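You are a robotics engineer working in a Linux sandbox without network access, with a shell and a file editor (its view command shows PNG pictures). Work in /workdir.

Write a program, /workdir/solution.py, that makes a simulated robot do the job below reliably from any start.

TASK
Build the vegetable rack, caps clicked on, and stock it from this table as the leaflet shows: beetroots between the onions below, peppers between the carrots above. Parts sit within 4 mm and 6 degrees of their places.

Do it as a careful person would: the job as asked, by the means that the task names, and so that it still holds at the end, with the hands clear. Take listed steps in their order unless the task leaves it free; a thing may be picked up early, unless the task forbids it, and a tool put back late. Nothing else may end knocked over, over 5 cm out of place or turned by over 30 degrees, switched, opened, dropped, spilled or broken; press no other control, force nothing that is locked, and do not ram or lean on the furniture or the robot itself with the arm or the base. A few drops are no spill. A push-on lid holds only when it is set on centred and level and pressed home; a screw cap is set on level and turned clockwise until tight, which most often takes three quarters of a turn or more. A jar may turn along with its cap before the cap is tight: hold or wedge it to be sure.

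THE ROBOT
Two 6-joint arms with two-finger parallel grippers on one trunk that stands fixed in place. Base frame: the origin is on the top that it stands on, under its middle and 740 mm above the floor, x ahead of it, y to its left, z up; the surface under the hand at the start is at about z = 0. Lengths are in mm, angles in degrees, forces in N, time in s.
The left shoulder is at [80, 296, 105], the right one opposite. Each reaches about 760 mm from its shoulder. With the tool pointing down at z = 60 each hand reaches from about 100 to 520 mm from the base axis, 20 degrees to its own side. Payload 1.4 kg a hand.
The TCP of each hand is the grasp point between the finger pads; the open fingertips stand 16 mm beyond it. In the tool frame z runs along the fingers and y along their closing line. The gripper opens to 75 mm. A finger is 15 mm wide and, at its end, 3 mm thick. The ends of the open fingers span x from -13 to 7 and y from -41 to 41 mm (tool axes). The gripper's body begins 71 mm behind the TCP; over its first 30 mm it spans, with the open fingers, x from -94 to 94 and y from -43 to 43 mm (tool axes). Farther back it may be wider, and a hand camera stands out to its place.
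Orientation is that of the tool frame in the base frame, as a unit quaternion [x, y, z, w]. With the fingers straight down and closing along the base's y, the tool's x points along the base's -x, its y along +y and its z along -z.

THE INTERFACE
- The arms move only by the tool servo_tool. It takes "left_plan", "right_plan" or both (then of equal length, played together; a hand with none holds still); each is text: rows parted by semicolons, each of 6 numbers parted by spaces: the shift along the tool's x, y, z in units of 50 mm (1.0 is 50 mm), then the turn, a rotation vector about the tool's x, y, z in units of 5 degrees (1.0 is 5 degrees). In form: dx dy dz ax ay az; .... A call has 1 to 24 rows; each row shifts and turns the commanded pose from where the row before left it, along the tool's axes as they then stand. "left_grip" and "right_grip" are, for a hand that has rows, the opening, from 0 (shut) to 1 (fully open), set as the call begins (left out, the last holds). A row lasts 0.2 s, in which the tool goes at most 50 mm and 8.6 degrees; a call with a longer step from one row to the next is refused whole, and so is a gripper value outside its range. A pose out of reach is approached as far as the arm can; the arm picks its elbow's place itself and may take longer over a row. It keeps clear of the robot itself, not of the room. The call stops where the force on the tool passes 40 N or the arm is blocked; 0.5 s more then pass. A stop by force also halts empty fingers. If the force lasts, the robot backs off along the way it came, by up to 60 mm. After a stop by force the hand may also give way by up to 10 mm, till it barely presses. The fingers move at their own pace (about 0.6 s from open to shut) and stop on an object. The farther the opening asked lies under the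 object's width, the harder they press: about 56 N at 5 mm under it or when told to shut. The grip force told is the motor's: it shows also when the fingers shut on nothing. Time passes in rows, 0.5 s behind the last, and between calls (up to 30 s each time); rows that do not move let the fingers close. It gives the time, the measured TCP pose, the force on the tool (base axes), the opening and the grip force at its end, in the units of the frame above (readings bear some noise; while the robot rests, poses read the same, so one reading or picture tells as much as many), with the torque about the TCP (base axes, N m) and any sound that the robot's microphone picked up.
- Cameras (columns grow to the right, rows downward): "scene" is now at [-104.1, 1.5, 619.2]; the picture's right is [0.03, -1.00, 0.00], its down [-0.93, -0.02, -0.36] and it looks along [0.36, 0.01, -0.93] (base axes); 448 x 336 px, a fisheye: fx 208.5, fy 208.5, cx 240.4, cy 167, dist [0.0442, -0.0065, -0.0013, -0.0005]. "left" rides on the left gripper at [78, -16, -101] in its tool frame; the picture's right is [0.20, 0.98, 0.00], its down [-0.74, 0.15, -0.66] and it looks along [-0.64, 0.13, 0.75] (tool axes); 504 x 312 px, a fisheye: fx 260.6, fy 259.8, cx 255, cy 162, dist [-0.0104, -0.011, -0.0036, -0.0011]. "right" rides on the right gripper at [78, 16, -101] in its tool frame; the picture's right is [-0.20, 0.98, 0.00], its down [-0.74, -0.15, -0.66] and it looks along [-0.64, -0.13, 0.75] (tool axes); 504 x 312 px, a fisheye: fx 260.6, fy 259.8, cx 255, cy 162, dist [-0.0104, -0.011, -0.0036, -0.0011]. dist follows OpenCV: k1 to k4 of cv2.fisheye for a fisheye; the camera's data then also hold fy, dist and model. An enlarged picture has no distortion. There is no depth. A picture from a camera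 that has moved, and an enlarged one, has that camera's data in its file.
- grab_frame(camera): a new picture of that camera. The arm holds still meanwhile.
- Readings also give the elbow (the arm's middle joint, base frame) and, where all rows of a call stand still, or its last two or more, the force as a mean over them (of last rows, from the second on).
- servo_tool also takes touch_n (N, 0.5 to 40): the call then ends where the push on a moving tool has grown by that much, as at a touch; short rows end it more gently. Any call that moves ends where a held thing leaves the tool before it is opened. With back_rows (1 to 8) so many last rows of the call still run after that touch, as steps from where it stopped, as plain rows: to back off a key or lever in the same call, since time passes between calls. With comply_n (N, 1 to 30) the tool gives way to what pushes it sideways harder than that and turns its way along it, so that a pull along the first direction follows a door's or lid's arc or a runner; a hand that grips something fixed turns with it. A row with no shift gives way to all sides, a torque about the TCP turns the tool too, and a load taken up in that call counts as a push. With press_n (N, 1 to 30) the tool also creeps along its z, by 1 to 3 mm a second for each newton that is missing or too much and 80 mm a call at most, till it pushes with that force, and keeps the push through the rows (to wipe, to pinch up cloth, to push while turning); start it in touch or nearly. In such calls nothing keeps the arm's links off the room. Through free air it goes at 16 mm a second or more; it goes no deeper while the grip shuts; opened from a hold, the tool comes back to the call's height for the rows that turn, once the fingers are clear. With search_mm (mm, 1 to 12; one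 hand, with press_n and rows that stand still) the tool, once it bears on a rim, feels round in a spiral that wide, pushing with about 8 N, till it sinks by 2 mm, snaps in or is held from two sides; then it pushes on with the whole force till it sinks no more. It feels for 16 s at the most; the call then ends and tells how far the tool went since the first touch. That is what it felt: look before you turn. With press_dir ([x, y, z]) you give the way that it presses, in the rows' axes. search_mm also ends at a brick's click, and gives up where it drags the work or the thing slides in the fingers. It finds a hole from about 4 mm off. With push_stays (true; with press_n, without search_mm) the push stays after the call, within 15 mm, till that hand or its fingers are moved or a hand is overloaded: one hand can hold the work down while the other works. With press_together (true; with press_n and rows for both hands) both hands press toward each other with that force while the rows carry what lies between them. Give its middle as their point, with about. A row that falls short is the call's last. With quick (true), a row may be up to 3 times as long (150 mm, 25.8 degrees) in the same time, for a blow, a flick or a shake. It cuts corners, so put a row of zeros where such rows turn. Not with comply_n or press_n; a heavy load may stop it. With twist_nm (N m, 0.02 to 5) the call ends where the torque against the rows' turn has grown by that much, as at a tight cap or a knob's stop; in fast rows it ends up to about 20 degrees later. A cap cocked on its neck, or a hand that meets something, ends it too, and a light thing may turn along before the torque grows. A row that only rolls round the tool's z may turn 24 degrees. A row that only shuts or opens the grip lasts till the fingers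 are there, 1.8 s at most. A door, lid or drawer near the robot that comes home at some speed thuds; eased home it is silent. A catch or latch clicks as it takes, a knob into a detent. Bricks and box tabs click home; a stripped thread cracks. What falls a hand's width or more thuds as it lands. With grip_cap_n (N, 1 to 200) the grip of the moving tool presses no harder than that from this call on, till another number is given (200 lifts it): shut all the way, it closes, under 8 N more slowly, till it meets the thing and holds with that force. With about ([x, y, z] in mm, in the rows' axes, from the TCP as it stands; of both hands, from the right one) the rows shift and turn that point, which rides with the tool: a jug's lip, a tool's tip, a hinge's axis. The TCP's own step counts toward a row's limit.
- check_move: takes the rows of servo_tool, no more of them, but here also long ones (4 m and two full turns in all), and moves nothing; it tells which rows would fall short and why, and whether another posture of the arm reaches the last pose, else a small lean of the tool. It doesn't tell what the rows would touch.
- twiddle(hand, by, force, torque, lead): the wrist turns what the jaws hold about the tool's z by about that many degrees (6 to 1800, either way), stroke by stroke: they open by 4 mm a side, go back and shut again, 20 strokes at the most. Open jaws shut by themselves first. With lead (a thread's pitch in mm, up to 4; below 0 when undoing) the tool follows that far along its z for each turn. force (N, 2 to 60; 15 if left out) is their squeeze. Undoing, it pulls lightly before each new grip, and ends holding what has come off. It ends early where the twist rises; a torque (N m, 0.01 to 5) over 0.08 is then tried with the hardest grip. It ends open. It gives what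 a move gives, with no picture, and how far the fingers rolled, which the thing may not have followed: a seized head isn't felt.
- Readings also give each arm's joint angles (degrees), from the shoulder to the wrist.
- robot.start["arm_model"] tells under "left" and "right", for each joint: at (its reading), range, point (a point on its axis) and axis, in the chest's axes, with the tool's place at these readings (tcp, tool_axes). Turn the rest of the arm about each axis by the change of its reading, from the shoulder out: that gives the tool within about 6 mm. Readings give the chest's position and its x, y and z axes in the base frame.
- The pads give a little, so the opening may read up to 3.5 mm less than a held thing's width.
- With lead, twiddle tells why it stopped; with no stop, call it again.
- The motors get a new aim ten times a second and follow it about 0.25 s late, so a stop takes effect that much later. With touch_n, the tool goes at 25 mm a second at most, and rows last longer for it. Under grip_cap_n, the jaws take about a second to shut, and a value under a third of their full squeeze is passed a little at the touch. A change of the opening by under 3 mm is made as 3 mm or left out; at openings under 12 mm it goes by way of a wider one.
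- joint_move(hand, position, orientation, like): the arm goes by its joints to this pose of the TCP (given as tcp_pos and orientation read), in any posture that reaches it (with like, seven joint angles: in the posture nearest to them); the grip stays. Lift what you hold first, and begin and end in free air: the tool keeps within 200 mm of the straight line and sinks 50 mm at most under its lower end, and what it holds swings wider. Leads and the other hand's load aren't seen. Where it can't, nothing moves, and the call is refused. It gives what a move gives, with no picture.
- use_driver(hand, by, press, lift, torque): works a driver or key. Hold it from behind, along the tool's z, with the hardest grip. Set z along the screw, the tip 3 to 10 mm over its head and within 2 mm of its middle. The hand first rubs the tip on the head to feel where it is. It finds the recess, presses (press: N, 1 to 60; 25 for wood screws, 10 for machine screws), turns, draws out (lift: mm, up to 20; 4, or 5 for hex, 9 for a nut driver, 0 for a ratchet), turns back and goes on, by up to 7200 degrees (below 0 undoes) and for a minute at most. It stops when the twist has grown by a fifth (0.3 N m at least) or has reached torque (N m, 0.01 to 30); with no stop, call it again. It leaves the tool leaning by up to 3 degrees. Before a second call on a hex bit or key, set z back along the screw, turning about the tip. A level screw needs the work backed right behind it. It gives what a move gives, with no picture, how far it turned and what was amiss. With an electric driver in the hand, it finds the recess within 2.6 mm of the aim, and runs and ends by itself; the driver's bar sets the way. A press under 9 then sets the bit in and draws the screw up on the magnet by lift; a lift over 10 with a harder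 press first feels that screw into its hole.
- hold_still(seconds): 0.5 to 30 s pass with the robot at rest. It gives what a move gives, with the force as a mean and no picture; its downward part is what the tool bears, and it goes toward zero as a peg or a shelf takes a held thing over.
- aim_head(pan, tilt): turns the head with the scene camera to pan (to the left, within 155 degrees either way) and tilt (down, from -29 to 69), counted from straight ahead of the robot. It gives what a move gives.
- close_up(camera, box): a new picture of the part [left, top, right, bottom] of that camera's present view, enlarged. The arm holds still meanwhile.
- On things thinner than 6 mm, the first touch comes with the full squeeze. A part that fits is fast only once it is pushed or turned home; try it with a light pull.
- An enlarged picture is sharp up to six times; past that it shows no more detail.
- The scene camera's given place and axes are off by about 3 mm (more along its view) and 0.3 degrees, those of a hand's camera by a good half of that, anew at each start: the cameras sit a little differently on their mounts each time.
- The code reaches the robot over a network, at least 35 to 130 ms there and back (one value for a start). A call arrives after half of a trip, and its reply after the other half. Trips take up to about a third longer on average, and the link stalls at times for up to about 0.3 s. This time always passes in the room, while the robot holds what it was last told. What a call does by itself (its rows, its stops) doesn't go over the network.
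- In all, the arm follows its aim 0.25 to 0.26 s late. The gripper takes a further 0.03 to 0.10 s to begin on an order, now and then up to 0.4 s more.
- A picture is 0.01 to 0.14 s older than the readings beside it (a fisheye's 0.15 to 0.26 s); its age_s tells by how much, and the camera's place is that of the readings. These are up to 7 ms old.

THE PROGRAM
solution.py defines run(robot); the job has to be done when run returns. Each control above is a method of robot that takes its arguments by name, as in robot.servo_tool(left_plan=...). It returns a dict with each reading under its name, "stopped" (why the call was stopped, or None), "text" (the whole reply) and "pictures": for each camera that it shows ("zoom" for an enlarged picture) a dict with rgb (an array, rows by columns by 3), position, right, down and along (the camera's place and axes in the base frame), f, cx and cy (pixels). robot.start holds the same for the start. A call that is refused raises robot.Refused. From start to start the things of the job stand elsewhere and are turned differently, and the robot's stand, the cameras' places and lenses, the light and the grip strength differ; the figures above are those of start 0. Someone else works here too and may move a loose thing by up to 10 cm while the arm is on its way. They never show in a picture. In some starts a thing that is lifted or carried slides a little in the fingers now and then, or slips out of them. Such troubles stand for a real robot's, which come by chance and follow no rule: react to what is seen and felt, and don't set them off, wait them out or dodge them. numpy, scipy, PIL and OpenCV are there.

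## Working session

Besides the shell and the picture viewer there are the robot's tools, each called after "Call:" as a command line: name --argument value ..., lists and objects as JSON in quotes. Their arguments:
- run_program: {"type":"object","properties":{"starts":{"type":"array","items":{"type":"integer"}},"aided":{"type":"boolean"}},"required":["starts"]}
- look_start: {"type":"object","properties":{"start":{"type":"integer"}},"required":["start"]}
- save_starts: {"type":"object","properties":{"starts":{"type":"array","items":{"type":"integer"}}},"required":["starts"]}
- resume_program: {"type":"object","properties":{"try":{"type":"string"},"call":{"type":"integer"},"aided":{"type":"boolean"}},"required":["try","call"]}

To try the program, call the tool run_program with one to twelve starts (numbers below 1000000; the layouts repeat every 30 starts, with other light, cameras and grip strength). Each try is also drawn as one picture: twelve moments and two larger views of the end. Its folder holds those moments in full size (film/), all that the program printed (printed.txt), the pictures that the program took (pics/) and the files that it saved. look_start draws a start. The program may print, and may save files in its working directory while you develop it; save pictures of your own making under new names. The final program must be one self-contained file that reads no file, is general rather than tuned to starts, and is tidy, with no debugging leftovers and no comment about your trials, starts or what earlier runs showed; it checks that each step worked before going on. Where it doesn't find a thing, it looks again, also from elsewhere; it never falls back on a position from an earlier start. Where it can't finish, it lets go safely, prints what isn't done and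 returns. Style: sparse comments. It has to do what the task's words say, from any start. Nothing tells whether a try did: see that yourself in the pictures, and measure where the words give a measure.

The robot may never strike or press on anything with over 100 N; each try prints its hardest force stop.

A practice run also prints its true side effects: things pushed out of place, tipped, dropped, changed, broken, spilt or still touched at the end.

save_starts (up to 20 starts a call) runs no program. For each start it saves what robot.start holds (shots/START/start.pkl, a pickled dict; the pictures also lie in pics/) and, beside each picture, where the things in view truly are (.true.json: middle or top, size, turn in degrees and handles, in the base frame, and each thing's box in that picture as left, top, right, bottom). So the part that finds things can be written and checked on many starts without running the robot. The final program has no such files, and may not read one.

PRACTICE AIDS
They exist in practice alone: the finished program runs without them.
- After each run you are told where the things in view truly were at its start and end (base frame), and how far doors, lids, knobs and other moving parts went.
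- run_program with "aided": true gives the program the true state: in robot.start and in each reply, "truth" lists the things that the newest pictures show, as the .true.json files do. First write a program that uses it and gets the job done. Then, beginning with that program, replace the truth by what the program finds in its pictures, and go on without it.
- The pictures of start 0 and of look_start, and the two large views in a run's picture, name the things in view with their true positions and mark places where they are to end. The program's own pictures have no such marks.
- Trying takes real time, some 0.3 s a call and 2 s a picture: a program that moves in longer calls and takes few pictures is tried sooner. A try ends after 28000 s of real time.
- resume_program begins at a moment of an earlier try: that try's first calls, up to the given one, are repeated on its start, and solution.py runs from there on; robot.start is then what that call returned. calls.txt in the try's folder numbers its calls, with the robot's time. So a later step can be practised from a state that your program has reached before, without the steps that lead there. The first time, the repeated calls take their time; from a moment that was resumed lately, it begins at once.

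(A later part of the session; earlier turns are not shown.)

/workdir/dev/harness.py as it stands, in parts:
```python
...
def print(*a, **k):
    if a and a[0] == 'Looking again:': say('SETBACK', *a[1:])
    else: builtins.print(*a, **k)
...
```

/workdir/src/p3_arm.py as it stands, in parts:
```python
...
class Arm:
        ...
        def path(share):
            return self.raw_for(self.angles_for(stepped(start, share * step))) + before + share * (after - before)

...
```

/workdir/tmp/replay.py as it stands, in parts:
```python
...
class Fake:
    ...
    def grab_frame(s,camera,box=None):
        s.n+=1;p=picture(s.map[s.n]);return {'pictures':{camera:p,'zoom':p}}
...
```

Call:
run_program --starts '[200,201,202,203,204,205,206,207,208,209,210,211]'

```text
start 200: the program ran to its end; ended at 1388 s after 924 calls; force stops 0; side effects: none; picture: runs/032_start200/film.png
truly, at the start (base frame, mm): green basket middle [259.0, 39.0, 31.0], turned -100.0 degrees; yellow basket middle [350.0, 299.0, 31.0], turned -1.0 degrees; rack post middle [184.0, 469.0, 101.0], turned -97.0 degrees; rack post middle [244.0, 461.0, 101.0], turned -97.0 degrees; rack post middle [303.0, 454.0, 101.0], turned -97.0 degrees; rack post middle [363.0, 446.0, 101.0], turned -97.0 degrees; red onion middle [214.0, -201.0, 29.0], turned -93.0 degrees; red onion middle [314.0, -280.0, 29.0], turned 67.0 degrees; red onion middle [303.0, -364.0, 29.0], turned 107.0 degrees; red onion middle [402.0, -293.0, 29.0], turned -173.0 degrees; beetroot middle [210.0, -279.0, 27.0], turned -54.0 degrees; beetroot middle [415.0, -209.0, 27.0], turned 146.0 degrees; green pepper middle [203.0, -365.0, 42.0], turned -14.0 degrees; green pepper middle [316.0, -203.0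, 42.0], turned 26.0 degrees; carrot middle [403.0, 34.0, 14.0], turned -96.0 degrees; carrot middle [479.0, 50.0, 14.0], turned 87.0 degrees
truly, at the end (base frame, mm): green basket middle [259.0, 39.0, 31.0], turned -100.0 degrees; yellow basket middle [259.0, 39.0, 157.0], turned -100.0 degrees; rack post middle [287.0, -95.0, 107.0], turned 140.0 degrees; rack post middle [330.0, 155.0, 107.0], turned -166.0 degrees; rack post middle [188.0, -78.0, 107.0], turned 170.0 degrees; rack post middle [231.0, 172.0, 107.0], turned -160.0 degrees; red onion middle [237.0, 117.0, 29.0], turned 157.0 degrees; red onion middle [212.0, -27.0, 29.0], turned -153.0 degrees; beetroot middle [225.0, 44.0, 27.0], turned -144.0 degrees; green pepper middle [267.0, 81.0, 168.0], turned 107.0 degrees; green pepper middle [252.0, -6.0, 168.0], turned 56.0 degrees; carrot middle [208.0, 46.0, 144.0], turned 81.0 degrees; carrot middle [310.0, 30.0, 144.0], turned 80.0 degrees; post cap middle [287.0, -95.0, 200.0], turned -104.0 degrees; post cap middle [330.0, 155.0, 199.0], turned -57.0 degrees; post cap middle [231.0, 172.0, 200.0], turned 1.0 degrees

start 201: the program ran to its end; ended at 1638 s after 1075 calls; force stops 0; side effects: none; picture: runs/032_start201/film.png
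truly, at the start (base frame, mm): green basket middle [275.0, -239.0, 31.0], turned -88.0 degrees; yellow basket middle [268.0, 7.0, 31.0], turned -179.0 degrees; rack post middle [244.0, 153.0, 101.0], turned -87.0 degrees; rack post middle [303.0, 155.0, 101.0], turned -87.0 degrees; rack post middle [363.0, 158.0, 101.0], turned -87.0 degrees; rack post middle [423.0, 161.0, 101.0], turned -87.0 degrees; red onion middle [174.0, -488.0, 29.0], turned -100.0 degrees; red onion middle [263.0, -578.0, 29.0], turned 60.0 degrees; red onion middle [242.0, -660.0, 29.0], turned 100.0 degrees; red onion middle [349.0, -601.0, 29.0], turned -180.0 degrees; beetroot middle [160.0, -564.0, 27.0], turned -61.0 degrees; beetroot middle [373.0, -519.0, 27.0], turned 139.0 degrees; green pepper middle [143.0, -649.0, 42.0], turned -21.0 degrees; green pepper middle [274.0, -501.0, 42.0], turned 19.0 degrees; carrot middle [400.0, -269.0, 14.0], turned -90.0 degrees; carrot middle [472.0, -256.0, 14.0], turned 85.0 degrees
truly, at the end (base frame, mm): green basket middle [275.0, -239.0, 31.0], turned -88.0 degrees; yellow basket middle [275.0, -239.0, 157.0], turned 92.0 degrees; rack post middle [330.0, -363.0, 107.0], turned -152.0 degrees; rack post middle [230.0, -367.0, 107.0], turned -171.0 degrees; rack post middle [319.0, -110.0, 107.0], turned -118.0 degrees; rack post middle [219.0, -115.0, 107.0], turned -144.0 degrees; red onion middle [243.0, -314.0, 29.0], turned 133.0 degrees; red onion middle [306.0, -164.0, 29.0], turned 114.0 degrees; red onion middle [237.0, -169.0, 29.0], turned -65.0 degrees; beetroot middle [310.0, -238.0, 27.0], turned 2.0 degrees; beetroot middle [239.0, -240.0, 27.0], turned 82.0 degrees; green pepper middle [277.0, -283.0, 168.0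], turned 52.0 degrees; green pepper middle [274.0, -195.0, 168.0], turned 82.0 degrees; carrot middle [227.0, -243.0, 144.0], turned 92.0 degrees; carrot middle [325.0, -238.0, 144.0], turned 93.0 degrees; post cap middle [319.0, -110.0, 200.0], turned -58.0 degrees

start 202: the program ran to its end; ended at 1591 s after 1022 calls; force stops 0; side effects: none; picture: runs/032_start202/film.png
truly, at the start (base frame, mm): green basket middle [229.0, -49.0, 31.0], turned -101.0 degrees; yellow basket middle [289.0, 211.0, 31.0], turned 175.0 degrees; rack post middle [268.0, 369.0, 101.0], turned -88.0 degrees; rack post middle [328.0, 372.0, 101.0], turned -88.0 degrees; rack post middle [388.0, 374.0, 101.0], turned -88.0 degrees; red onion middle [195.0, -297.0, 29.0], turned -86.0 degrees; red onion middle [303.0, -364.0, 29.0], turned 74.0 degrees; red onion middle [302.0, -448.0, 29.0], turned 114.0 degrees; red onion middle [393.0, -366.0, 29.0], turned -166.0 degrees; beetroot middle [200.0, -375.0, 27.0], turned -47.0 degrees; beetroot middle [396.0, -280.0, 27.0], turned 153.0 degrees; green pepper middle [203.0, -461.0, 42.0], turned -7.0 degrees; green pepper middle [296.0, -287.0, 42.0], turned 33.0 degrees; carrot middle [375.0, -97.0, 14.0], turned -90.0 degrees; carrot middle [458.0, -60.0, 14.0], turned 75.0 degrees; post cap middle [427.0, -176.0, 9.0], turned -87.0 degrees
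truly, at the end (base frame, mm): green basket middle [229.0, -49.0, 31.0], turned -101.0 degrees; yellow basket middle [229.0, -48.0, 157.0], turned -101.0 degrees; rack post middle [254.0, -182.0, 107.0], turned 139.0 degrees; rack post middle [156.0, -163.0, 107.0], turned -161.0 degrees; rack post middle [204.0, 85.0, 107.0], turned -153.0 degrees; red onion middle [182.0, -113.0, 29.0], turned 9.0 degrees; red onion middle [209.0, 31.0, 29.0], turned 154.0 degrees; beetroot middle [194.0, -42.0, 27.0], turned -158.0 degrees; green pepper middle [220.0, -91.0, 168.0], turned 113.0 degrees; green pepper middle [238.0, -5.0, 168.0], turned 90.0 degrees; carrot middle [177.0, -38.0, 144.0], turned 79.0 degrees; carrot middle [280.0, -58.0, 144.0], turned 78.0 degrees; post cap middle [203.0, 86.0, 200.0], turned -40.0 degrees; post cap middle [254.0, -182.0, 200.0], turned 165.0 degrees; post cap middle [156.0, -163.0, 200.0], turned -62.0 degrees; post cap middle [302.0, 67.0, 200.0], turned -59.0 degrees

start 203: the program ran to its end; ended at 1404 s after 921 calls; force stops 2, the hardest at 40 N; side effects: none; picture: runs/032_start203/film.png
truly, at the start (base frame, mm): green basket middle [212.0, -5.0, 31.0], turned -173.0 degrees; yellow basket middle [254.0, 198.0, 31.0], turned 0.0 degrees; rack post middle [238.0, 376.0, 101.0], turned -92.0 degrees; rack post middle [298.0, 373.0, 101.0], turned -92.0 degrees; rack post middle [358.0, 371.0, 101.0], turned -92.0 degrees; rack post middle [417.0, 369.0, 101.0], turned -92.0 degrees; red onion middle [201.0, -323.0, 29.0], turned -80.0 degrees; red onion middle [315.0, -378.0, 29.0], turned 80.0 degrees; red onion middle [323.0, -462.0, 29.0], turned 120.0 degrees; red onion middle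 [405.0, -371.0, 29.0], turned -160.0 degrees; beetroot middle [214.0, -400.0, 27.0], turned -41.0 degrees; beetroot middle [399.0, -286.0, 27.0], turned 159.0 degrees; green pepper middle [226.0, -486.0, 42.0], turned -1.0 degrees; green pepper middle [301.0, -303.0, 42.0], turned 39.0 degrees; carrot middle [406.0, -57.0, 14.0], turned -97.0 degrees; carrot middle [478.0, -66.0, 14.0], turned 85.0 degrees
truly, at the end (base frame, mm): green basket middle [212.0, -4.0, 31.0], turned -173.0 degrees; yellow basket middle [211.0, -4.0, 157.0], turned 7.0 degrees; rack post middle [331.0, 60.0, 107.0], turned -143.0 degrees; rack post middle [92.0, -68.0, 107.0], turned 157.0 degrees; rack post middle [343.0, -39.0, 107.0], turned -143.0 degrees; rack post middle [80.0, 31.0, 107.0], turned -175.0 degrees; red onion middle [143.0, -46.0, 29.0], turned 97.0 degrees; red onion middle [135.0, 23.0, 29.0], turned 96.0 degrees; green pepper middle [167.0, -10.0, 168.0], turned 156.0 degrees; green pepper middle [256.0, 0.0, 168.0], turned 106.0 degrees; carrot middle [215.0, -55.0, 144.0], turned -173.0 degrees; carrot middle [208.0, 45.0, 144.0], turned -174.0 degrees; post cap middle [80.0, 31.0, 200.0], turned -6.0 degrees; post cap middle [91.0, -68.0, 200.0], turned -67.0 degrees; post cap middle [343.0, -39.0, 200.0], turned -65.0 degrees; post cap middle [331.0, 60.0, 200.0], turned -108.0 degrees
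Looking again: stopped in row 3 (right hand): the force on the tool passed its limit at 40 N (the readings are from after the stop); the commanded pose is now the measured one
Looking again: stopped in row 1 (right hand): the force on the tool passed its limit at 40 N (the readings are from after the stop); the commanded pose is now the measured one

start 204: the program ran to its end; ended at 1364 s after 899 calls; force stops 0; side effects: none; picture: runs/032_start204/film.png
truly, at the start (base frame, mm): green basket middle [241.0, 77.0, 31.0], turned -95.0 degrees; yellow basket middle [292.0, 351.0, 31.0], turned -3.0 degrees; rack post middle [216.0, 496.0, 101.0], turned -85.0 degrees; rack post middle [275.0, 501.0, 101.0], turned -85.0 degrees; rack post middle [335.0, 507.0, 101.0], turned -85.0 degrees; rack post middle [395.0, 512.0, 101.0], turned -85.0 degrees; red onion middle [216.0, -174.0, 29.0], turned -92.0 degrees; red onion middle [316.0, -251.0, 29.0], turned 68.0 degrees; red onion middle [307.0, -335.0, 29.0], turned 108.0 degrees; red onion middle [405.0, -262.0, 29.0], turned -172.0 degrees; beetroot middle [213.0, -251.0, 27.0], turned -53.0 degrees; beetroot middle [417.0, -177.0, 27.0], turned 147.0 degrees; green pepper middle [207.0, -338.0, 42.0], turned -13.0 degrees; green pepper middle [317.0, -173.0, 42.0], turned 27.0 degrees; carrot middle [378.0, 87.0, 14.0], turned -84.0 degrees; carrot middle [480.0, 94.0, 14.0], turned 94.0 degrees
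truly, at the end (base frame, mm): green basket middle [241.0, 77.0, 31.0], turned -95.0 degrees; yellow basket middle [241.0, 77.0, 157.0], turned -95.0 degrees; rack post middle [303.0, 199.0, 107.0], turned -163.0 degrees; rack post middle [180.0, -44.0, 107.0], turned 167.0 degrees; rack post middle [280.0, -53.0, 107.0], turned -179.0 degrees; rack post middle [203.0, 208.0, 107.0], turned -148.0 degrees; red onion middle [213.0, 153.0, 29.0], turned 123.0 degrees; red onion middle [200.0, 6.0, 29.0], turned 133.0 degrees; beetroot middle [207.0, 79.0, 27.0], turned -147.0 degrees; green pepper middle [237.0, 35.0, 168.0], turned 132.0 degrees; green pepper middle [245.0, 121.0, 168.0], turned 83.0 degrees; carrot middle [190.0, 82.0, 145.0], turned 86.0 degrees; carrot middle [292.0, 73.0, 145.0], turned 85.0 degrees; post cap middle [280.0, -53.0, 200.0], turned -126.0 degrees; post cap middle [203.0, 208.0, 200.0], turned 91.0 degrees; post cap middle [180.0, -44.0, 200.0], turned -33.0 degrees
Looking again: the fingers missed the cap

start 205: the program ran to its end; ended at 1489 s after 971 calls; force stops 0; side effects: none; picture: runs/032_start205/film.png
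truly, at the start (base frame, mm): green basket middle [210.0, 35.0, 31.0], turned -177.0 degrees; yellow basket middle [412.0, 311.0, 31.0], turned -3.0 degrees; rack post middle [317.0, 457.0, 101.0], turned -88.0 degrees; rack post middle [377.0, 459.0, 101.0], turned -88.0 degrees; rack post middle [437.0, 462.0, 101.0], turned -88.0 degrees; rack post middle [497.0, 464.0, 101.0], turned -88.0 degrees; red onion middle [195.0, -205.0, 29.0], turned -79.0 degrees; red onion middle [311.0, -257.0, 29.0], turned 81.0 degrees; red onion middle [320.0, -341.0, 29.0], turned 121.0 degrees; red onion middle [400.0, -248.0, 29.0], turned -159.0 degrees; beetroot middle [210.0, -281.0, 27.0], turned -40.0 degrees; beetroot middle [392.0, -163.0, 27.0], turned 160.0 degrees; green pepper middle [224.0, -367.0, 42.0], turned 0.0 degrees; green pepper middle [294.0, -182.0, 42.0], turned 40.0 degrees; carrot middle [406.0, 57.0, 14.0], turned -100.0 degrees; carrot middle [488.0, 65.0, 14.0], turned 91.0 degrees
truly, at the end (base frame, mm): green basket middle [210.0, 35.0, 31.0], turned -177.0 degrees; yellow basket middle [210.0, 35.0, 157.0], turned 3.0 degrees; rack post middle [339.0, -8.0, 107.0], turned -171.0 degrees; rack post middle [81.0, 78.0, 107.0], turned -179.0 degrees; rack post middle [87.0, -21.0, 107.0], turned 153.0 degrees; rack post middle [334.0, 92.0, 107.0], turned -147.0 degrees; red onion middle [135.0, 65.0, 29.0], turned -146.0 degrees; red onion middle [138.0, -2.0, 29.0], turned -176.0 degrees; red onion middle [282.0, 74.0, 29.0], turned -125.0 degrees; beetroot middle [209.0, 70.0, 27.0], turned 84.0 degrees; green pepper middle [254.0, 38.0, 168.0], turned 136.0 degrees; green pepper middle [166.0, 32.0, 168.0], turned 87.0 degrees;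 carrot middle [208.0, 86.0, 144.0], turned 4.0 degrees; carrot middle [214.0, -14.0, 144.0], turned 3.0 degrees; post cap middle [339.0, -8.0, 199.0], turned -114.0 degrees; post cap middle [87.0, -21.0, 200.0], turned 173.0 degrees

start 206: the program ran to its end; ended at 1434 s after 933 calls; force stops 0; side effects: none; picture: runs/032_start206/film.png
truly, at the start (base frame, mm): green basket middle [249.0, -264.0, 31.0], turned -89.0 degrees; yellow basket middle [207.0, 27.0, 31.0], turned 173.0 degrees; rack post middle [163.0, 177.0, 101.0], turned -91.0 degrees; rack post middle [223.0, 175.0, 101.0], turned -91.0 degrees; rack post middle [283.0, 174.0, 101.0], turned -91.0 degrees; rack post middle [343.0, 172.0, 101.0], turned -91.0 degrees; red onion middle [140.0, -511.0, 29.0], turned -95.0 degrees; red onion middle [237.0, -593.0, 29.0], turned 66.0 degrees; red onion middle [224.0, -676.0, 29.0], turned 106.0 degrees; red onion middle [326.0, -608.0, 29.0], turned -174.0 degrees; beetroot middle [134.0, -589.0, 27.0], turned -56.0 degrees; beetroot middle [341.0, -524.0, 27.0], turned 144.0 degrees; green pepper middle [124.0, -675.0, 42.0], turned -16.0 degrees; green pepper middle [241.0, -516.0, 42.0], turned 24.0 degrees; carrot middle [392.0, -254.0, 14.0], turned -98.0 degrees; carrot middle [500.0, -233.0, 14.0], turned 92.0 degrees
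truly, at the end (base frame, mm): green basket middle [249.0, -264.0, 31.0], turned -89.0 degrees; yellow basket middle [249.0, -264.0, 157.0], turned 91.0 degrees; rack post middle [202.0, -392.0, 107.0], turned 156.0 degrees; rack post middle [302.0, -389.0, 107.0], turned -179.0 degrees; rack post middle [296.0, -136.0, 107.0], turned -119.0 degrees; rack post middle [196.0, -139.0, 107.0], turned -146.0 degrees; red onion middle [217.0, -337.0, 29.0], turned 37.0 degrees; red onion middle [281.0, -188.0, 29.0], turned 108.0 degrees; red onion middle [213.0, -193.0, 29.0], turned -63.0 degrees; beetroot middle [282.0, -263.0, 27.0], turned 6.0 degrees; beetroot middle [214.0, -264.0, 27.0], turned 77.0 degrees; green pepper middle [249.0, -222.0, 168.0], turned 88.0 degrees; green pepper middle [252.0, -308.0, 168.0], turned 66.0 degrees; carrot middle [300.0, -263.0, 144.0], turned -88.0 degrees; carrot middle [200.0, -265.0, 144.0], turned -88.0 degrees; post cap middle [302.0, -389.0, 200.0], turned -113.0 degrees

start 207: the program ran to its end; ended at 1755 s after 1186 calls; force stops 0; side effects: none; picture: runs/032_start207/film.png
truly, at the start (base frame, mm): green basket middle [259.0, -23.0, 31.0], turned -84.0 degrees; yellow basket middle [350.0, 236.0, 31.0], turned -1.0 degrees; rack post middle [282.0, 416.0, 101.0], turned -96.0 degrees; rack post middle [342.0, 410.0, 101.0], turned -96.0 degrees; rack post middle [401.0, 404.0, 101.0], turned -96.0 degrees; rack post middle [461.0, 397.0, 101.0], turned -96.0 degrees; red onion middle [207.0, -246.0, 29.0], turned -89.0 degrees; red onion middle [312.0, -318.0, 29.0], turned 71.0 degrees; red onion middle [307.0, -402.0, 29.0], turned 111.0 degrees; red onion middle [401.0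, -324.0, 29.0], turned -169.0 degrees; beetroot middle [209.0, -324.0, 27.0], turned -50.0 degrees; beetroot middle [409.0, -239.0, 27.0], turned 150.0 degrees; green pepper middle [208.0, -410.0, 42.0], turned -10.0 degrees; green pepper middle [309.0, -241.0, 42.0], turned 30.0 degrees; carrot middle [410.0, 13.0, 14.0], turned -101.0 degrees; carrot middle [479.0, 0.0, 14.0], turned 87.0 degrees
truly, at the end (base frame, mm): green basket middle [259.0, -23.0, 31.0], turned -84.0 degrees; yellow basket middle [260.0, -22.0, 157.0], turned -84.0 degrees; rack post middle [322.0, -143.0, 107.0], turned -174.0 degrees; rack post middle [222.0, -153.0, 107.0], turned -170.0 degrees; rack post middle [197.0, 99.0, 107.0], turned -149.0 degrees; red onion middle [218.0, 47.0, 29.0], turned 137.0 degrees; red onion middle [232.0, -98.0, 29.0], turned 146.0 degrees; beetroot middle [226.0, -27.0, 27.0], turned -119.0 degrees; green pepper middle [256.0, 21.0, 168.0], turned 121.0 degrees; green pepper middle [262.0, -66.0, 168.0], turned 65.0 degrees; carrot middle [211.0, -28.0, 144.0], turned 95.0 degrees; carrot middle [311.0, -17.0, 144.0], turned 95.0 degrees; post cap middle [198.0, 99.0, 200.0], turned 61.0 degrees; post cap middle [322.0, -143.0, 200.0], turned -160.0 degrees; post cap middle [297.0, 109.0, 200.0], turned -40.0 degrees; post cap middle [223.0, -153.0, 200.0], turned -138.0 degrees

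start 208: the program ran to its end; ended at 1414 s after 905 calls; force stops 0; side effects: none; picture: runs/032_start208/film.png
truly, at the start (base frame, mm): green basket middle [229.0, -61.0, 31.0], turned -78.0 degrees; yellow basket middle [325.0, 211.0, 31.0], turned 0.0 degrees; rack post middle [218.0, 356.0, 101.0], turned -94.0 degrees; rack post middle [278.0, 351.0, 101.0], turned -94.0 degrees; rack post middle [337.0, 347.0, 101.0], turned -94.0 degrees; rack post middle [397.0, 343.0, 101.0], turned -94.0 degrees; red onion middle [229.0, -306.0, 29.0], turned -96.0 degrees; red onion middle [324.0, -390.0, 29.0], turned 64.0 degrees; red onion middle [309.0, -473.0, 29.0], turned 104.0 degrees; red onion middle [412.0, -407.0, 29.0], turned -176.0 degrees; beetroot middle [221.0, -384.0, 27.0], turned -57.0 degrees; beetroot middle [429.0, -324.0, 27.0], turned 143.0 degrees; green pepper middle [209.0, -470.0, 42.0], turned -17.0 degrees; green pepper middle [330.0, -313.0, 42.0], turned 23.0 degrees; carrot middle [395.0, -59.0, 14.0], turned -102.0 degrees; carrot middle [469.0, -32.0, 14.0], turned 90.0 degrees
truly, at the end (base frame, mm): green basket middle [228.0, -61.0, 31.0], turned -78.0 degrees; yellow basket middle [229.0, -60.0, 157.0], turned -78.0 degrees; rack post middle [207.0, -195.0, 107.0], turned 162.0 degrees; rack post middle [250.0, 74.0, 107.0], turned -160.0 degrees; rack post middle [153.0, 53.0, 107.0], turned -138.0 degrees; red onion middle [179.0, 2.0, 29.0], turned 173.0 degrees; red onion middle [210.0, -139.0, 29.0], turned 126.0 degrees; beetroot middle [195.0, -68.0, 27.0], turned -81.0 degrees; green pepper middle [220.0, -15.0, 168.0], turned 106.0 degrees; green pepper middle [238.0, -103.0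, 168.0], turned 66.0 degrees; carrot middle [181.0, -69.0, 144.0], turned 102.0 degrees; carrot middle [278.0, -49.0, 145.0], turned 102.0 degrees; post cap middle [305.0, -173.0, 200.0], turned -124.0 degrees; post cap middle [207.0, -194.0, 199.0], turned 135.0 degrees; post cap middle [250.0, 74.0, 199.0], turned 85.0 degrees; post cap middle [153.0, 53.0, 200.0], turned -137.0 degrees

start 209: the program ran to its end; ended at 1510 s after 985 calls; force stops 0; side effects: none; picture: runs/032_start209/film.png
truly, at the start (base frame, mm): green basket middle [262.0, 47.0, 31.0], turned -86.0 degrees; yellow basket middle [333.0, 298.0, 31.0], turned -2.0 degrees; rack post middle [262.0, 472.0, 101.0], turned -99.0 degrees; rack post middle [322.0, 463.0, 101.0], turned -99.0 degrees; rack post middle [381.0, 453.0, 101.0], turned -99.0 degrees; rack post middle [440.0, 443.0, 101.0], turned -99.0 degrees; red onion middle [244.0, -206.0, 29.0], turned -99.0 degrees; red onion middle [335.0, -294.0, 29.0], turned 61.0 degrees; red onion middle [316.0, -376.0, 29.0], turned 101.0 degrees; red onion middle [422.0, -315.0, 29.0], turned -179.0 degrees; beetroot middle [232.0, -283.0, 27.0], turned -60.0 degrees; beetroot middle [444.0, -233.0, 27.0], turned 140.0 degrees; green pepper middle [217.0, -368.0, 42.0], turned -20.0 degrees; green pepper middle [345.0, -217.0, 42.0], turned 20.0 degrees; carrot middle [399.0, 25.0, 14.0], turned -98.0 degrees; carrot middle [481.0, 29.0, 14.0], turned 101.0 degrees
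truly, at the end (base frame, mm): green basket middle [262.0, 47.0, 31.0], turned -86.0 degrees; yellow basket middle [262.0, 47.0, 157.0], turned -86.0 degrees; rack post middle [321.0, -76.0, 107.0], turned 177.0 degrees; rack post middle [304.0, 177.0, 107.0], turned -152.0 degrees; rack post middle [221.0, -83.0, 107.0], turned 178.0 degrees; rack post middle [204.0, 170.0, 107.0], turned -152.0 degrees; red onion middle [224.0, 117.0, 29.0], turned 136.0 degrees; red onion middle [233.0, -28.0, 29.0], turned 125.0 degrees; beetroot middle [228.0, 45.0, 27.0], turned -126.0 degrees; green pepper middle [267.0, 4.0, 168.0], turned 125.0 degrees; green pepper middle [260.0, 91.0, 168.0], turned 59.0 degrees; carrot middle [214.0, 42.0, 145.0], turned 93.0 degrees; carrot middle [312.0, 52.0, 145.0], turned 94.0 degrees; post cap middle [204.0, 170.0, 200.0], turned 136.0 degrees; post cap middle [221.0, -82.0, 200.0], turned -108.0 degrees; post cap middle [321.0, -76.0, 200.0], turned 86.0 degrees

start 210: the program ran to its end; ended at 1750 s after 1203 calls; force stops 0; side effects: none; picture: runs/032_start210/film.png
truly, at the start (base frame, mm): green basket middle [290.0, -85.0, 31.0], turned -92.0 degrees; yellow basket middle [326.0, 189.0, 31.0], turned 2.0 degrees; rack post middle [225.0, 350.0, 101.0], turned -91.0 degrees; rack post middle [285.0, 348.0, 101.0], turned -91.0 degrees; rack post middle [345.0, 347.0, 101.0], turned -91.0 degrees; rack post middle [405.0, 345.0, 101.0], turned -91.0 degrees; red onion middle [243.0, -306.0, 29.0], turned -94.0 degrees; red onion middle [340.0, -387.0, 29.0], turned 66.0 degrees; red onion middle [328.0, -470.0, 29.0], turned 106.0 degrees; red onion middle [429.0, -401.0, 29.0],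 turned -174.0 degrees; beetroot middle [237.0, -384.0, 27.0], turned -55.0 degrees; beetroot middle [444.0, -317.0, 27.0], turned 145.0 degrees; green pepper middle [228.0, -470.0, 42.0], turned -15.0 degrees; green pepper middle [344.0, -310.0, 42.0], turned 25.0 degrees; carrot middle [419.0, -58.0, 14.0], turned -90.0 degrees; carrot middle [479.0, -50.0, 14.0], turned 87.0 degrees
truly, at the end (base frame, mm): green basket middle [290.0, -85.0, 31.0], turned -92.0 degrees; yellow basket middle [291.0, -85.0, 157.0], turned 88.0 degrees; rack post middle [335.0, -213.0, 107.0], turned 147.0 degrees; rack post middle [235.0, -209.0, 107.0], turned 148.0 degrees; rack post middle [246.0, 44.0, 107.0], turned -152.0 degrees; rack post middle [346.0, 40.0, 107.0], turned -151.0 degrees; red onion middle [255.0, -157.0, 29.0], turned 14.0 degrees; red onion middle [259.0, -11.0, 29.0], turned 163.0 degrees; red onion middle [328.0, -14.0, 29.0], turned -112.0 degrees; beetroot middle [255.0, -84.0, 27.0], turned -137.0 degrees; green pepper middle [294.0, -39.0, 168.0], turned 119.0 degrees; green pepper middle [287.0, -131.0, 168.0], turned 62.0 degrees; carrot middle [241.0, -84.0, 144.0], turned 87.0 degrees; carrot middle [341.0, -88.0, 144.0], turned 88.0 degrees; post cap middle [335.0, -213.0, 200.0], turned -178.0 degrees; post cap middle [346.0, 40.0, 200.0], turned -71.0 degrees
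Looking again: the hand is held up

start 211: the program ran to its end; ended at 1473 s after 950 calls; force stops 0; side effects: none; picture: runs/032_start211/film.png
truly, at the start (base frame, mm): green basket middle [232.0, 51.0, 31.0], turned -98.0 degrees; yellow basket middle [306.0, 304.0, 31.0], turned 1.0 degrees; rack post middle [168.0, 438.0, 101.0], turned -91.0 degrees; rack post middle [228.0, 437.0, 101.0], turned -91.0 degrees; rack post middle [288.0, 437.0, 101.0], turned -91.0 degrees; rack post middle [348.0, 436.0, 101.0], turned -91.0 degrees; red onion middle [189.0, -201.0, 29.0], turned -91.0 degrees; red onion middle [290.0, -277.0, 29.0], turned 69.0 degrees; red onion middle [282.0, -361.0, 29.0], turned 109.0 degrees; red onion middle [380.0, -286.0, 29.0], turned -171.0 degrees; beetroot middle [187.0, -279.0, 27.0], turned -52.0 degrees; beetroot middle [390.0, -202.0, 27.0], turned 148.0 degrees; green pepper middle [290.0, -199.0, 42.0], turned 28.0 degrees; carrot middle [392.0, 63.0, 14.0], turned -74.0 degrees; carrot middle [477.0, 54.0, 14.0], turned 96.0 degrees; post cap middle [407.0, -45.0, 9.0], turned -89.0 degrees
truly, at the end (base frame, mm): green basket middle [232.0, 51.0, 31.0], turned -98.0 degrees; yellow basket middle [231.0, 52.0, 157.0], turned -98.0 degrees; rack post middle [200.0, 184.0, 107.0], turned -168.0 degrees; rack post middle [263.0, -81.0, 107.0], turned 172.0 degrees; rack post middle [164.0, -66.0, 107.0], turned -165.0 degrees; rack post middle [299.0, 170.0, 107.0], turned -133.0 degrees; red onion middle [207.0, 129.0, 29.0], turned -169.0 degrees; red onion middle [188.0, -17.0, 29.0], turned -28.0 degrees; beetroot middle [197.0, 55.0, 27.0], turned -139.0 degrees; green pepper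 middle [225.0, 7.0, 168.0], turned 9.0 degrees; green pepper middle [238.0, 94.0, 168.0], turned 70.0 degrees; carrot middle [282.0, 43.0, 144.0], turned 82.0 degrees; carrot middle [183.0, 57.0, 145.0], turned 82.0 degrees; post cap middle [163.0, -66.0, 199.0], turned -55.0 degrees; post cap middle [299.0, 170.0, 199.0], turned -42.0 degrees; post cap middle [262.0, -80.0, 200.0], turned -131.0 degrees
```

```bash
cd /workdir; md5sum solution.py; ls runs/032_start203 runs/032_start203/film; ls runs/032_start203/pics | wc -l; ls runs/032_start203/pics | tail -4; cat runs/032_start203/printed.txt | cut -c1-200; head -5 runs/032_start203/calls.txt | cut -c1-250; grep -n -i "stop\|force" runs/032_start203/calls.txt | cut -c1-250 | head; cat tmp/endm.py
```

```text
6bcfea44f182bd049bfb063d5540c0f6  solution.py
runs/032_start203:
calls.txt
film
film.png
pics
printed.txt
solution.py

runs/032_start203/film:
00_0s.png
01_54s.png
02_126s.png
03_195s.png
04_310s.png
05_434s.png
06_639s.png
07_784s.png
08_969s.png
09_1070s.png
10_1246s.png
11_1404s.png
666
973_zoom.json
973_zoom.png
974_zoom.json
974_zoom.png
Looking again: stopped in row 3 (right hand): the force on the tool passed its limit at 40 N (the readings are from after the stop); the commanded pose is now the measured one
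Looking again: stopped in row 1 (right hand): the force on the tool passed its limit at 40 N (the readings are from after the stop); the commanded pose is now the measured one
1 2.8 s servo_tool
2 3.6 s joint_move
3 8.7 s servo_tool
4 11.5 s servo_tool
5 12.3 s joint_move
import re,glob,sys,numpy as np
num=lambda s:np.array([float(x) for x in re.findall(r'-?\d+\.?\d*',s)])
for f in sorted(glob.glob('runs/%s/log.txt'%sys.argv[1])):
    L=open(f).read().split('\n');out={}
    blocks=[i for i,l in enumerate(L) if 'RECOVER' in l]
    for l in L:
        m=re.search(r'\]    (onion|beetroot|carrot|pepper) \((.*?)\) [\d.]+ placed (\[.*?\]) misfit [\d.]+ TRUE \(array\((\[.*?\])\)',l)
        if m and np.abs(num(m[4])).max()<15:
            p=num(m[2])[:3];k=next((k for k in out if k[0]==m[1] and np.linalg.norm(np.array(k[1])-p)<25),(m[1],tuple(p)))
            out[k]=np.linalg.norm(num(m[4]))
    print(f.split('/')[1],' '.join('%s%.1f'%(k[0][0],v) for k,v in out.items()),'mends',sum('MEND' in l for l in L))
```

View /workdir/runs/032_start203/film.png

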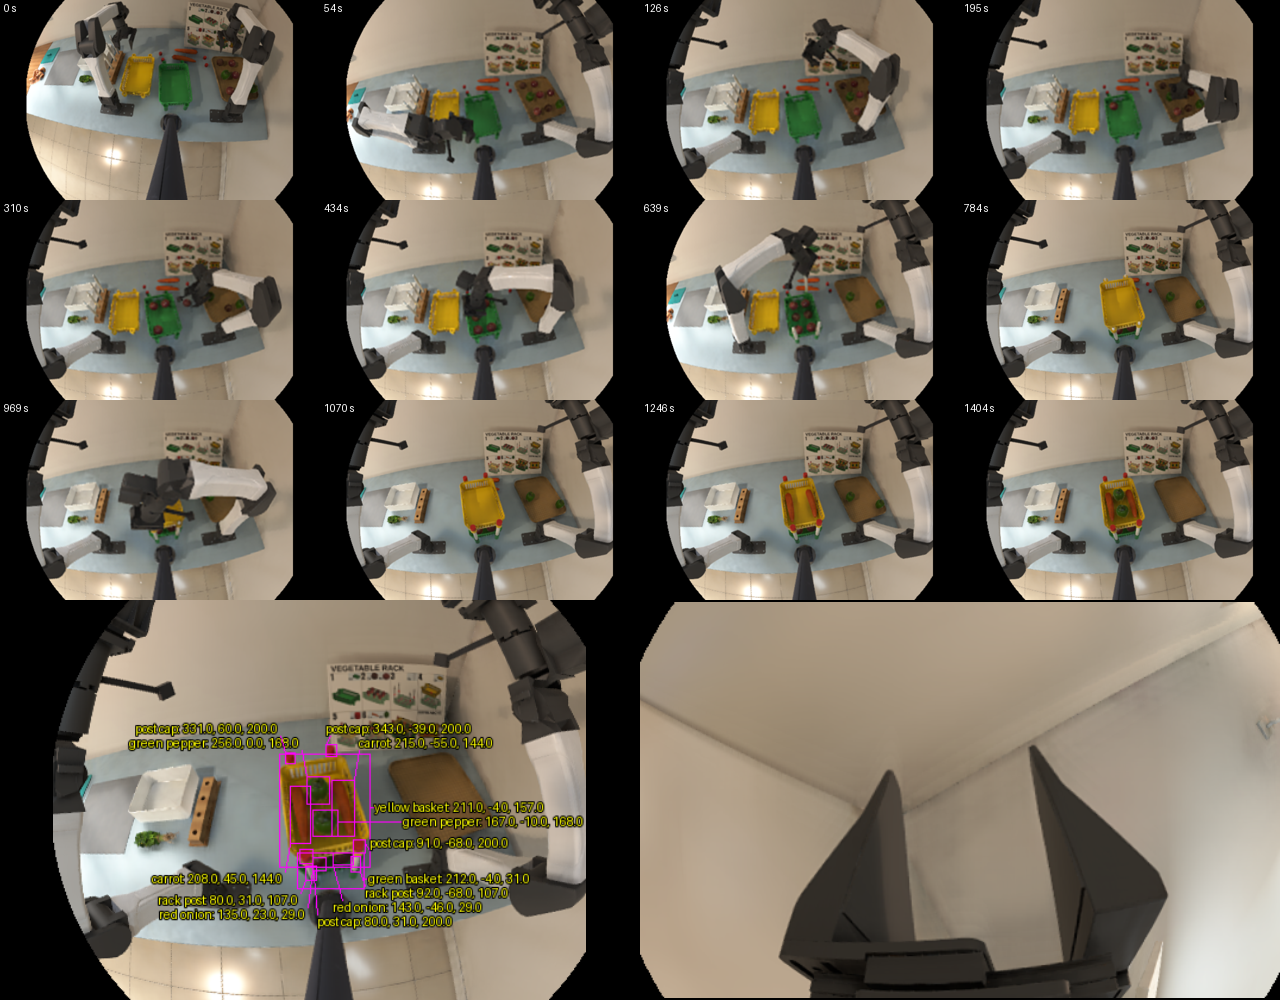

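```bash
cd /workdir; cat > tmp/meas.py <<'EOF'
import sys,numpy as np
# line: start gx gy gyaw yx yy yyaw | o x y | b x y | p x y | c x y yaw
for l in open(sys.argv[1]):
    head,*items=l.strip().split('|');s,gx,gy,ga,yx,yy,ya=map(float,head.split());out=[];worst=0
    for it in items:
        k,*v=it.split();v=list(map(float,v));cx,cy,a=(gx,gy,ga) if k in 'ob' else (yx,yy,ya)
        c,n=np.cos(np.radians(a)),np.sin(np.radians(a));dx,dy=v[0]-cx,v[1]-cy;u,w=abs(c*dx+n*dy),abs(-n*dx+c*dy)
        t={'o':(73,34),'b':(0,34),'p':(44,0),'c':(0,50)}[k];e=np.hypot(u-t[0],w-t[1]);worst=max(worst,e)
        out.append('%s%.1f'%(k,e)+('/%+.0f'%((v[2]-a+90)%180-90) if k=='c' else ''))
    print(int(s),'worst %.1f'%worst,' '.join(out))
EOF
cat > tmp/r032.txt <<'EOF'
200 259 39 -100 259 39 -100|o 237 117|o 212 -27|b 225 44|p 267 81|p 252 -6|c 208 46 81|c 310 30 80
201 275 -239 -88 275 -239 92|o 243 -314|o 306 -164|o 237 -169|b 310 -238|b 239 -240|p 277 -283|p 274 -195|c 227 -243 92|c 325 -238 93
202 229 -49 -101 229 -48 -101|o 182 -113|o 209 31|b 194 -42|p 220 -91|p 238 -5|c 177 -38 79|c 280 -58 78
203 212 -4 -173 211 -4 7|o 143 -46|o 135 23|p 167 -10|p 256 0|c 215 -55 -173|c 208 45 -174
204 241 77 -95 241 77 -95|o 213 153|o 200 6|b 207 79|p 237 35|p 245 121|c 190 82 86|c 292 73 85
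205 210 35 -177 210 35 3|o 135 65|o 138 -2|o 282 74|b 209 70|p 254 38|p 166 32|c 208 86 4|c 214 -14 3
206 249 -264 -89 249 -264 91|o 217 -337|o 281 -188|o 213 -193|b 282 -263|b 214 -264|p 249 -222|p 252 -308|c 300 -263 -88|c 200 -265 -88
207 259 -23 -84 260 -22 -84|o 218 47|o 232 -98|b 226 -27|p 256 21|p 262 -66|c 211 -28 95|c 311 -17 95
208 228 -61 -78 229 -60 -78|o 179 2|o 210 -139|b 195 -68|p 220 -15|p 238 -103|c 181 -69 102|c 278 -49 102
209 262 47 -86 262 47 -86|o 224 117|o 233 -28|b 228 45|p 267 4|p 260 91|c 214 42 93|c 312 52 94
210 290 -85 -92 291 -85 88|o 255 -157|o 259 -11|o 328 -14|b 255 -84|p 294 -39|p 287 -131|c 241 -84 87|c 341 -88 88
211 232 51 -98 231 52 -98|o 207 129|o 188 -17|b 197 55|p 225 7|p 238 94|c 282 43 82|c 183 57 82
EOF
python3 tmp/meas.py tmp/r032.txt; for s in 203 204 210; do echo $s; grep joint_move runs/032_start$s/calls.txt | tr '\n' ';'; echo; done; python3 - <<'EOF'
import glob
from PIL import Image
fs=sorted(glob.glob('/workdir/runs/032_*/pics'))
ims=[]
for d in fs:
    z=sorted(glob.glob(d+'/*_scene.png'),key=lambda f:int(f.split('/')[-1].split('_')[0]))[-1];n=int(z.split('/')[-1].split('_')[0])
    ims.append(Image.open(d+'/%03d_zoom.png'%(n+2)).resize((336,336)))
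o=Image.new('RGB',(336*4,336*3))
for i,m in enumerate(ims): o.paste(m,(336*(i%4),336*(i//4)))
o.save('/workdir/tmp/o.png')
EOF
```

```text
200 worst 2.4 o1.2 o0.8 b1.0 p1.4 p1.8 c2.4/+1 c1.8/+0
201 worst 3.0 o1.0 o1.0 o2.3 b1.0 b2.0 p0.5 p0.5 c3.0/+0 c0.7/+1
202 worst 3.0 o1.2 o1.9 b1.7 p0.6 p0.6 c3.0/+0 c2.0/-1
203 worst 3.2 o0.9 o2.2 p0.7 p1.9 c2.5/+0 c3.2/-1
204 worst 1.8 o0.6 o1.5 b1.0 p1.8 p0.2 c1.4/+1 c1.2/+0
205 worst 1.7 o0.3 o1.2 o1.5 b1.3 p0.7 p0.7 c1.2/+1 c1.7/+0
206 worst 2.5 o0.9 o2.5 o1.6 b1.1 b1.2 p2.1 p2.2 c1.0/+1 c1.0/+1
207 worst 2.6 o1.1 o1.4 b0.9 p1.0 p2.6 c1.1/-1 c1.3/-1
208 worst 2.0 o1.5 o0.5 b0.3 p2.0 p0.2 c1.7/+0 c0.6/+0
209 worst 2.4 o1.1 o0.3 b0.4 p2.1 p1.1 c2.4/-1 c1.5/+0
210 worst 3.2 o1.5 o0.5 o1.7 b1.0 p2.5 p3.2 c0.7/-1 c1.3/+0
211 worst 2.5 o1.8 o0.5 b1.5 p1.4 p1.8 c2.5/+0 c2.5/+0
203
2 3.6 s joint_move;5 12.3 s joint_move;648 994.0 s joint_move;
204
2 3.6 s joint_move;5 12.3 s joint_move;
210
2 3.5 s joint_move;5 12.2 s joint_move;530 767.0 s joint_move;
```

View /workdir/tmp/o.png

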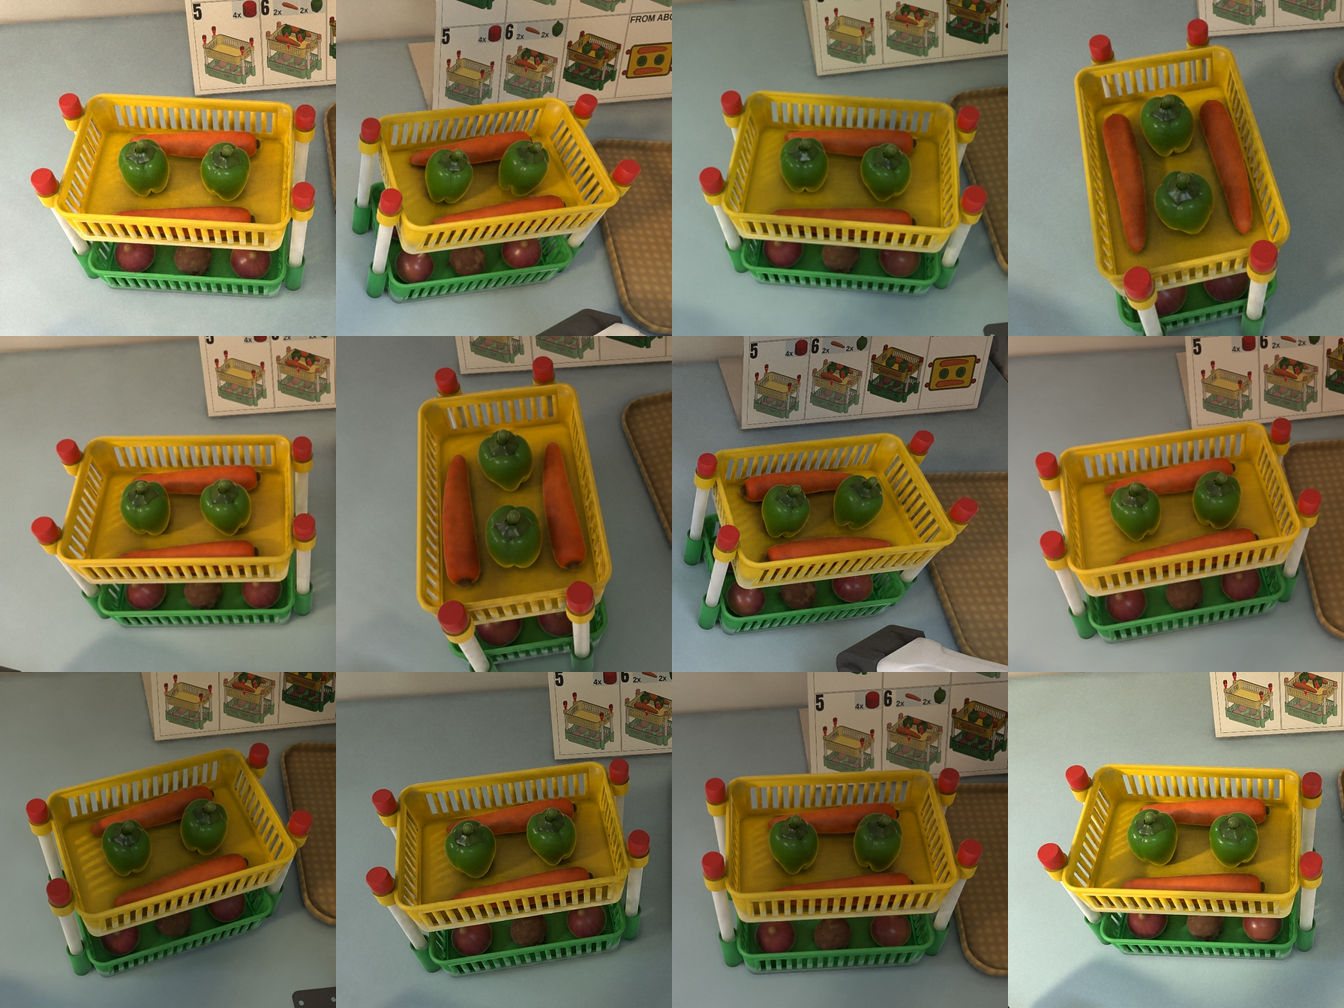

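```bash
cd /workdir; cat > tmp/around.py <<'EOF'
import sys,glob,os
from PIL import Image,ImageDraw
run,a,b=sys.argv[1],int(sys.argv[2]),int(sys.argv[3])
L=[l.split() for l in open(f'/workdir/runs/{run}/calls.txt')]
calls=[int(l[0]) for l in L if l[3] in('grab_frame','close_up')]
fs=sorted(glob.glob(f'/workdir/runs/{run}/pics/*.png'),key=lambda f:int(os.path.basename(f).split('_')[0]))
fs=[f for f in fs if not os.path.basename(f).startswith('000')]
assert len(fs)==len(calls)
print(' '.join('%s:%s:%s'%(l[0],l[1],l[3][:5]) for l in L if a<=int(l[0])<=b))
sel=[(c,f) for c,f in zip(calls,fs) if a<=c<=b][:12]
o=Image.new('RGB',(450*4,340*((len(sel)+3)//4)))
for i,(c,f) in enumerate(sel):
    m=Image.open(f).convert('RGB');m.thumbnail((450,340));ImageDraw.Draw(m).text((3,3),'%d %s'%(c,os.path.basename(f)),fill=(255,0,255));o.paste(m,(450*(i%4),340*(i//4)))
o.save(sys.argv[4] if len(sys.argv)>4 else '/workdir/tmp/o.png')
EOF
python3 tmp/around.py 032_start203 622 660
```

```text
622:956.8:grab_ 623:957.2:close 624:958.4:servo 625:959.6:servo 626:960.7:servo 627:961.9:servo 628:963.1:servo 629:963.1:grab_ 630:963.4:close 631:964.6:servo 632:965.8:servo 633:966.9:servo 634:969.1:servo 635:971.0:servo 636:972.6:servo 637:973.8:servo 638:977.1:servo 639:978.1:servo 640:978.9:servo 641:981.6:servo 642:981.7:close 643:987.4:servo 644:989.7:servo 645:990.9:servo 646:992.2:servo 647:993.2:servo 648:994.0:joint 649:997.8:servo 650:1001.8:servo 651:1001.8:grab_ 652:1001.9:close 653:1002.2:close 654:1002.5:close 655:1003.1:close 656:1003.4:close 657:1003.7:close 658:1004.0:close 659:1008.7:servo 660:1012.5:servo
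```

View /workdir/tmp/o.png

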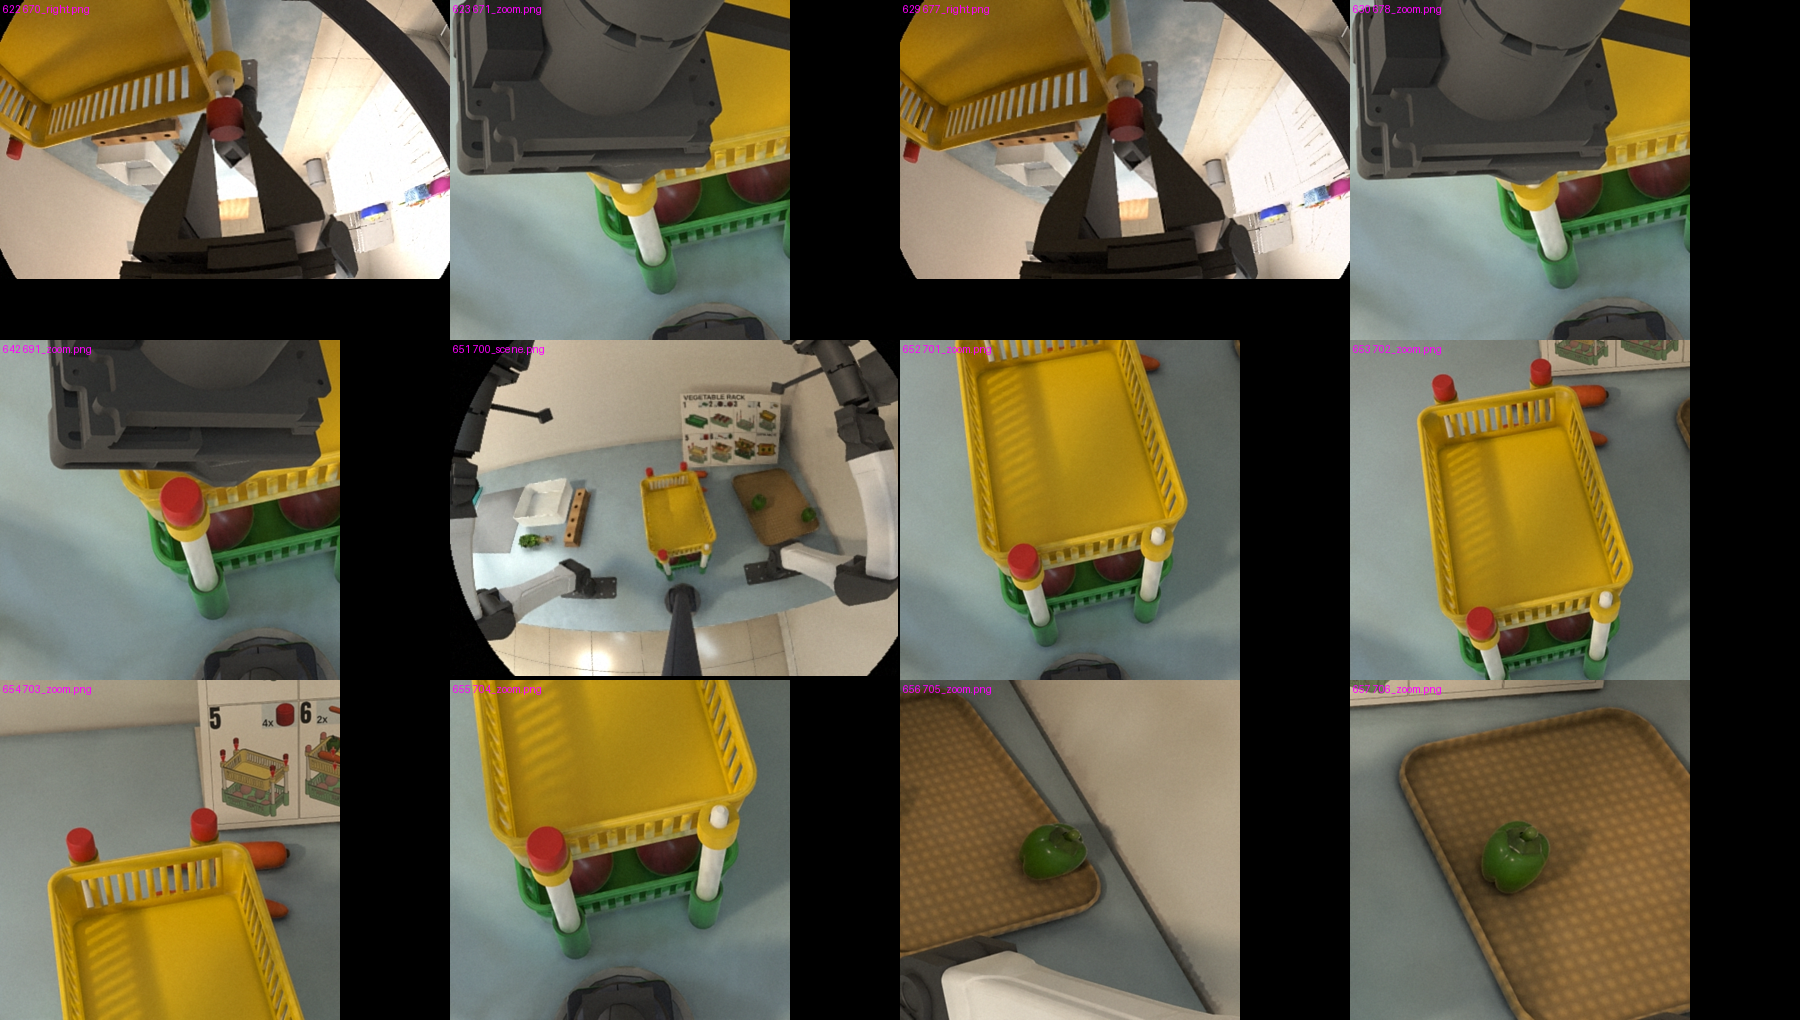

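```bash
cd /workdir; cat > dev/probe.py <<'EOF'
def run(robot):
    s=robot.start
    print(s['text'][:1200])
    robot.grab_frame(camera='scene');robot.grab_frame(camera='right');robot.grab_frame(camera='left')
EOF
cp dev/probe.py solution.py
```

```text
(no output)
```

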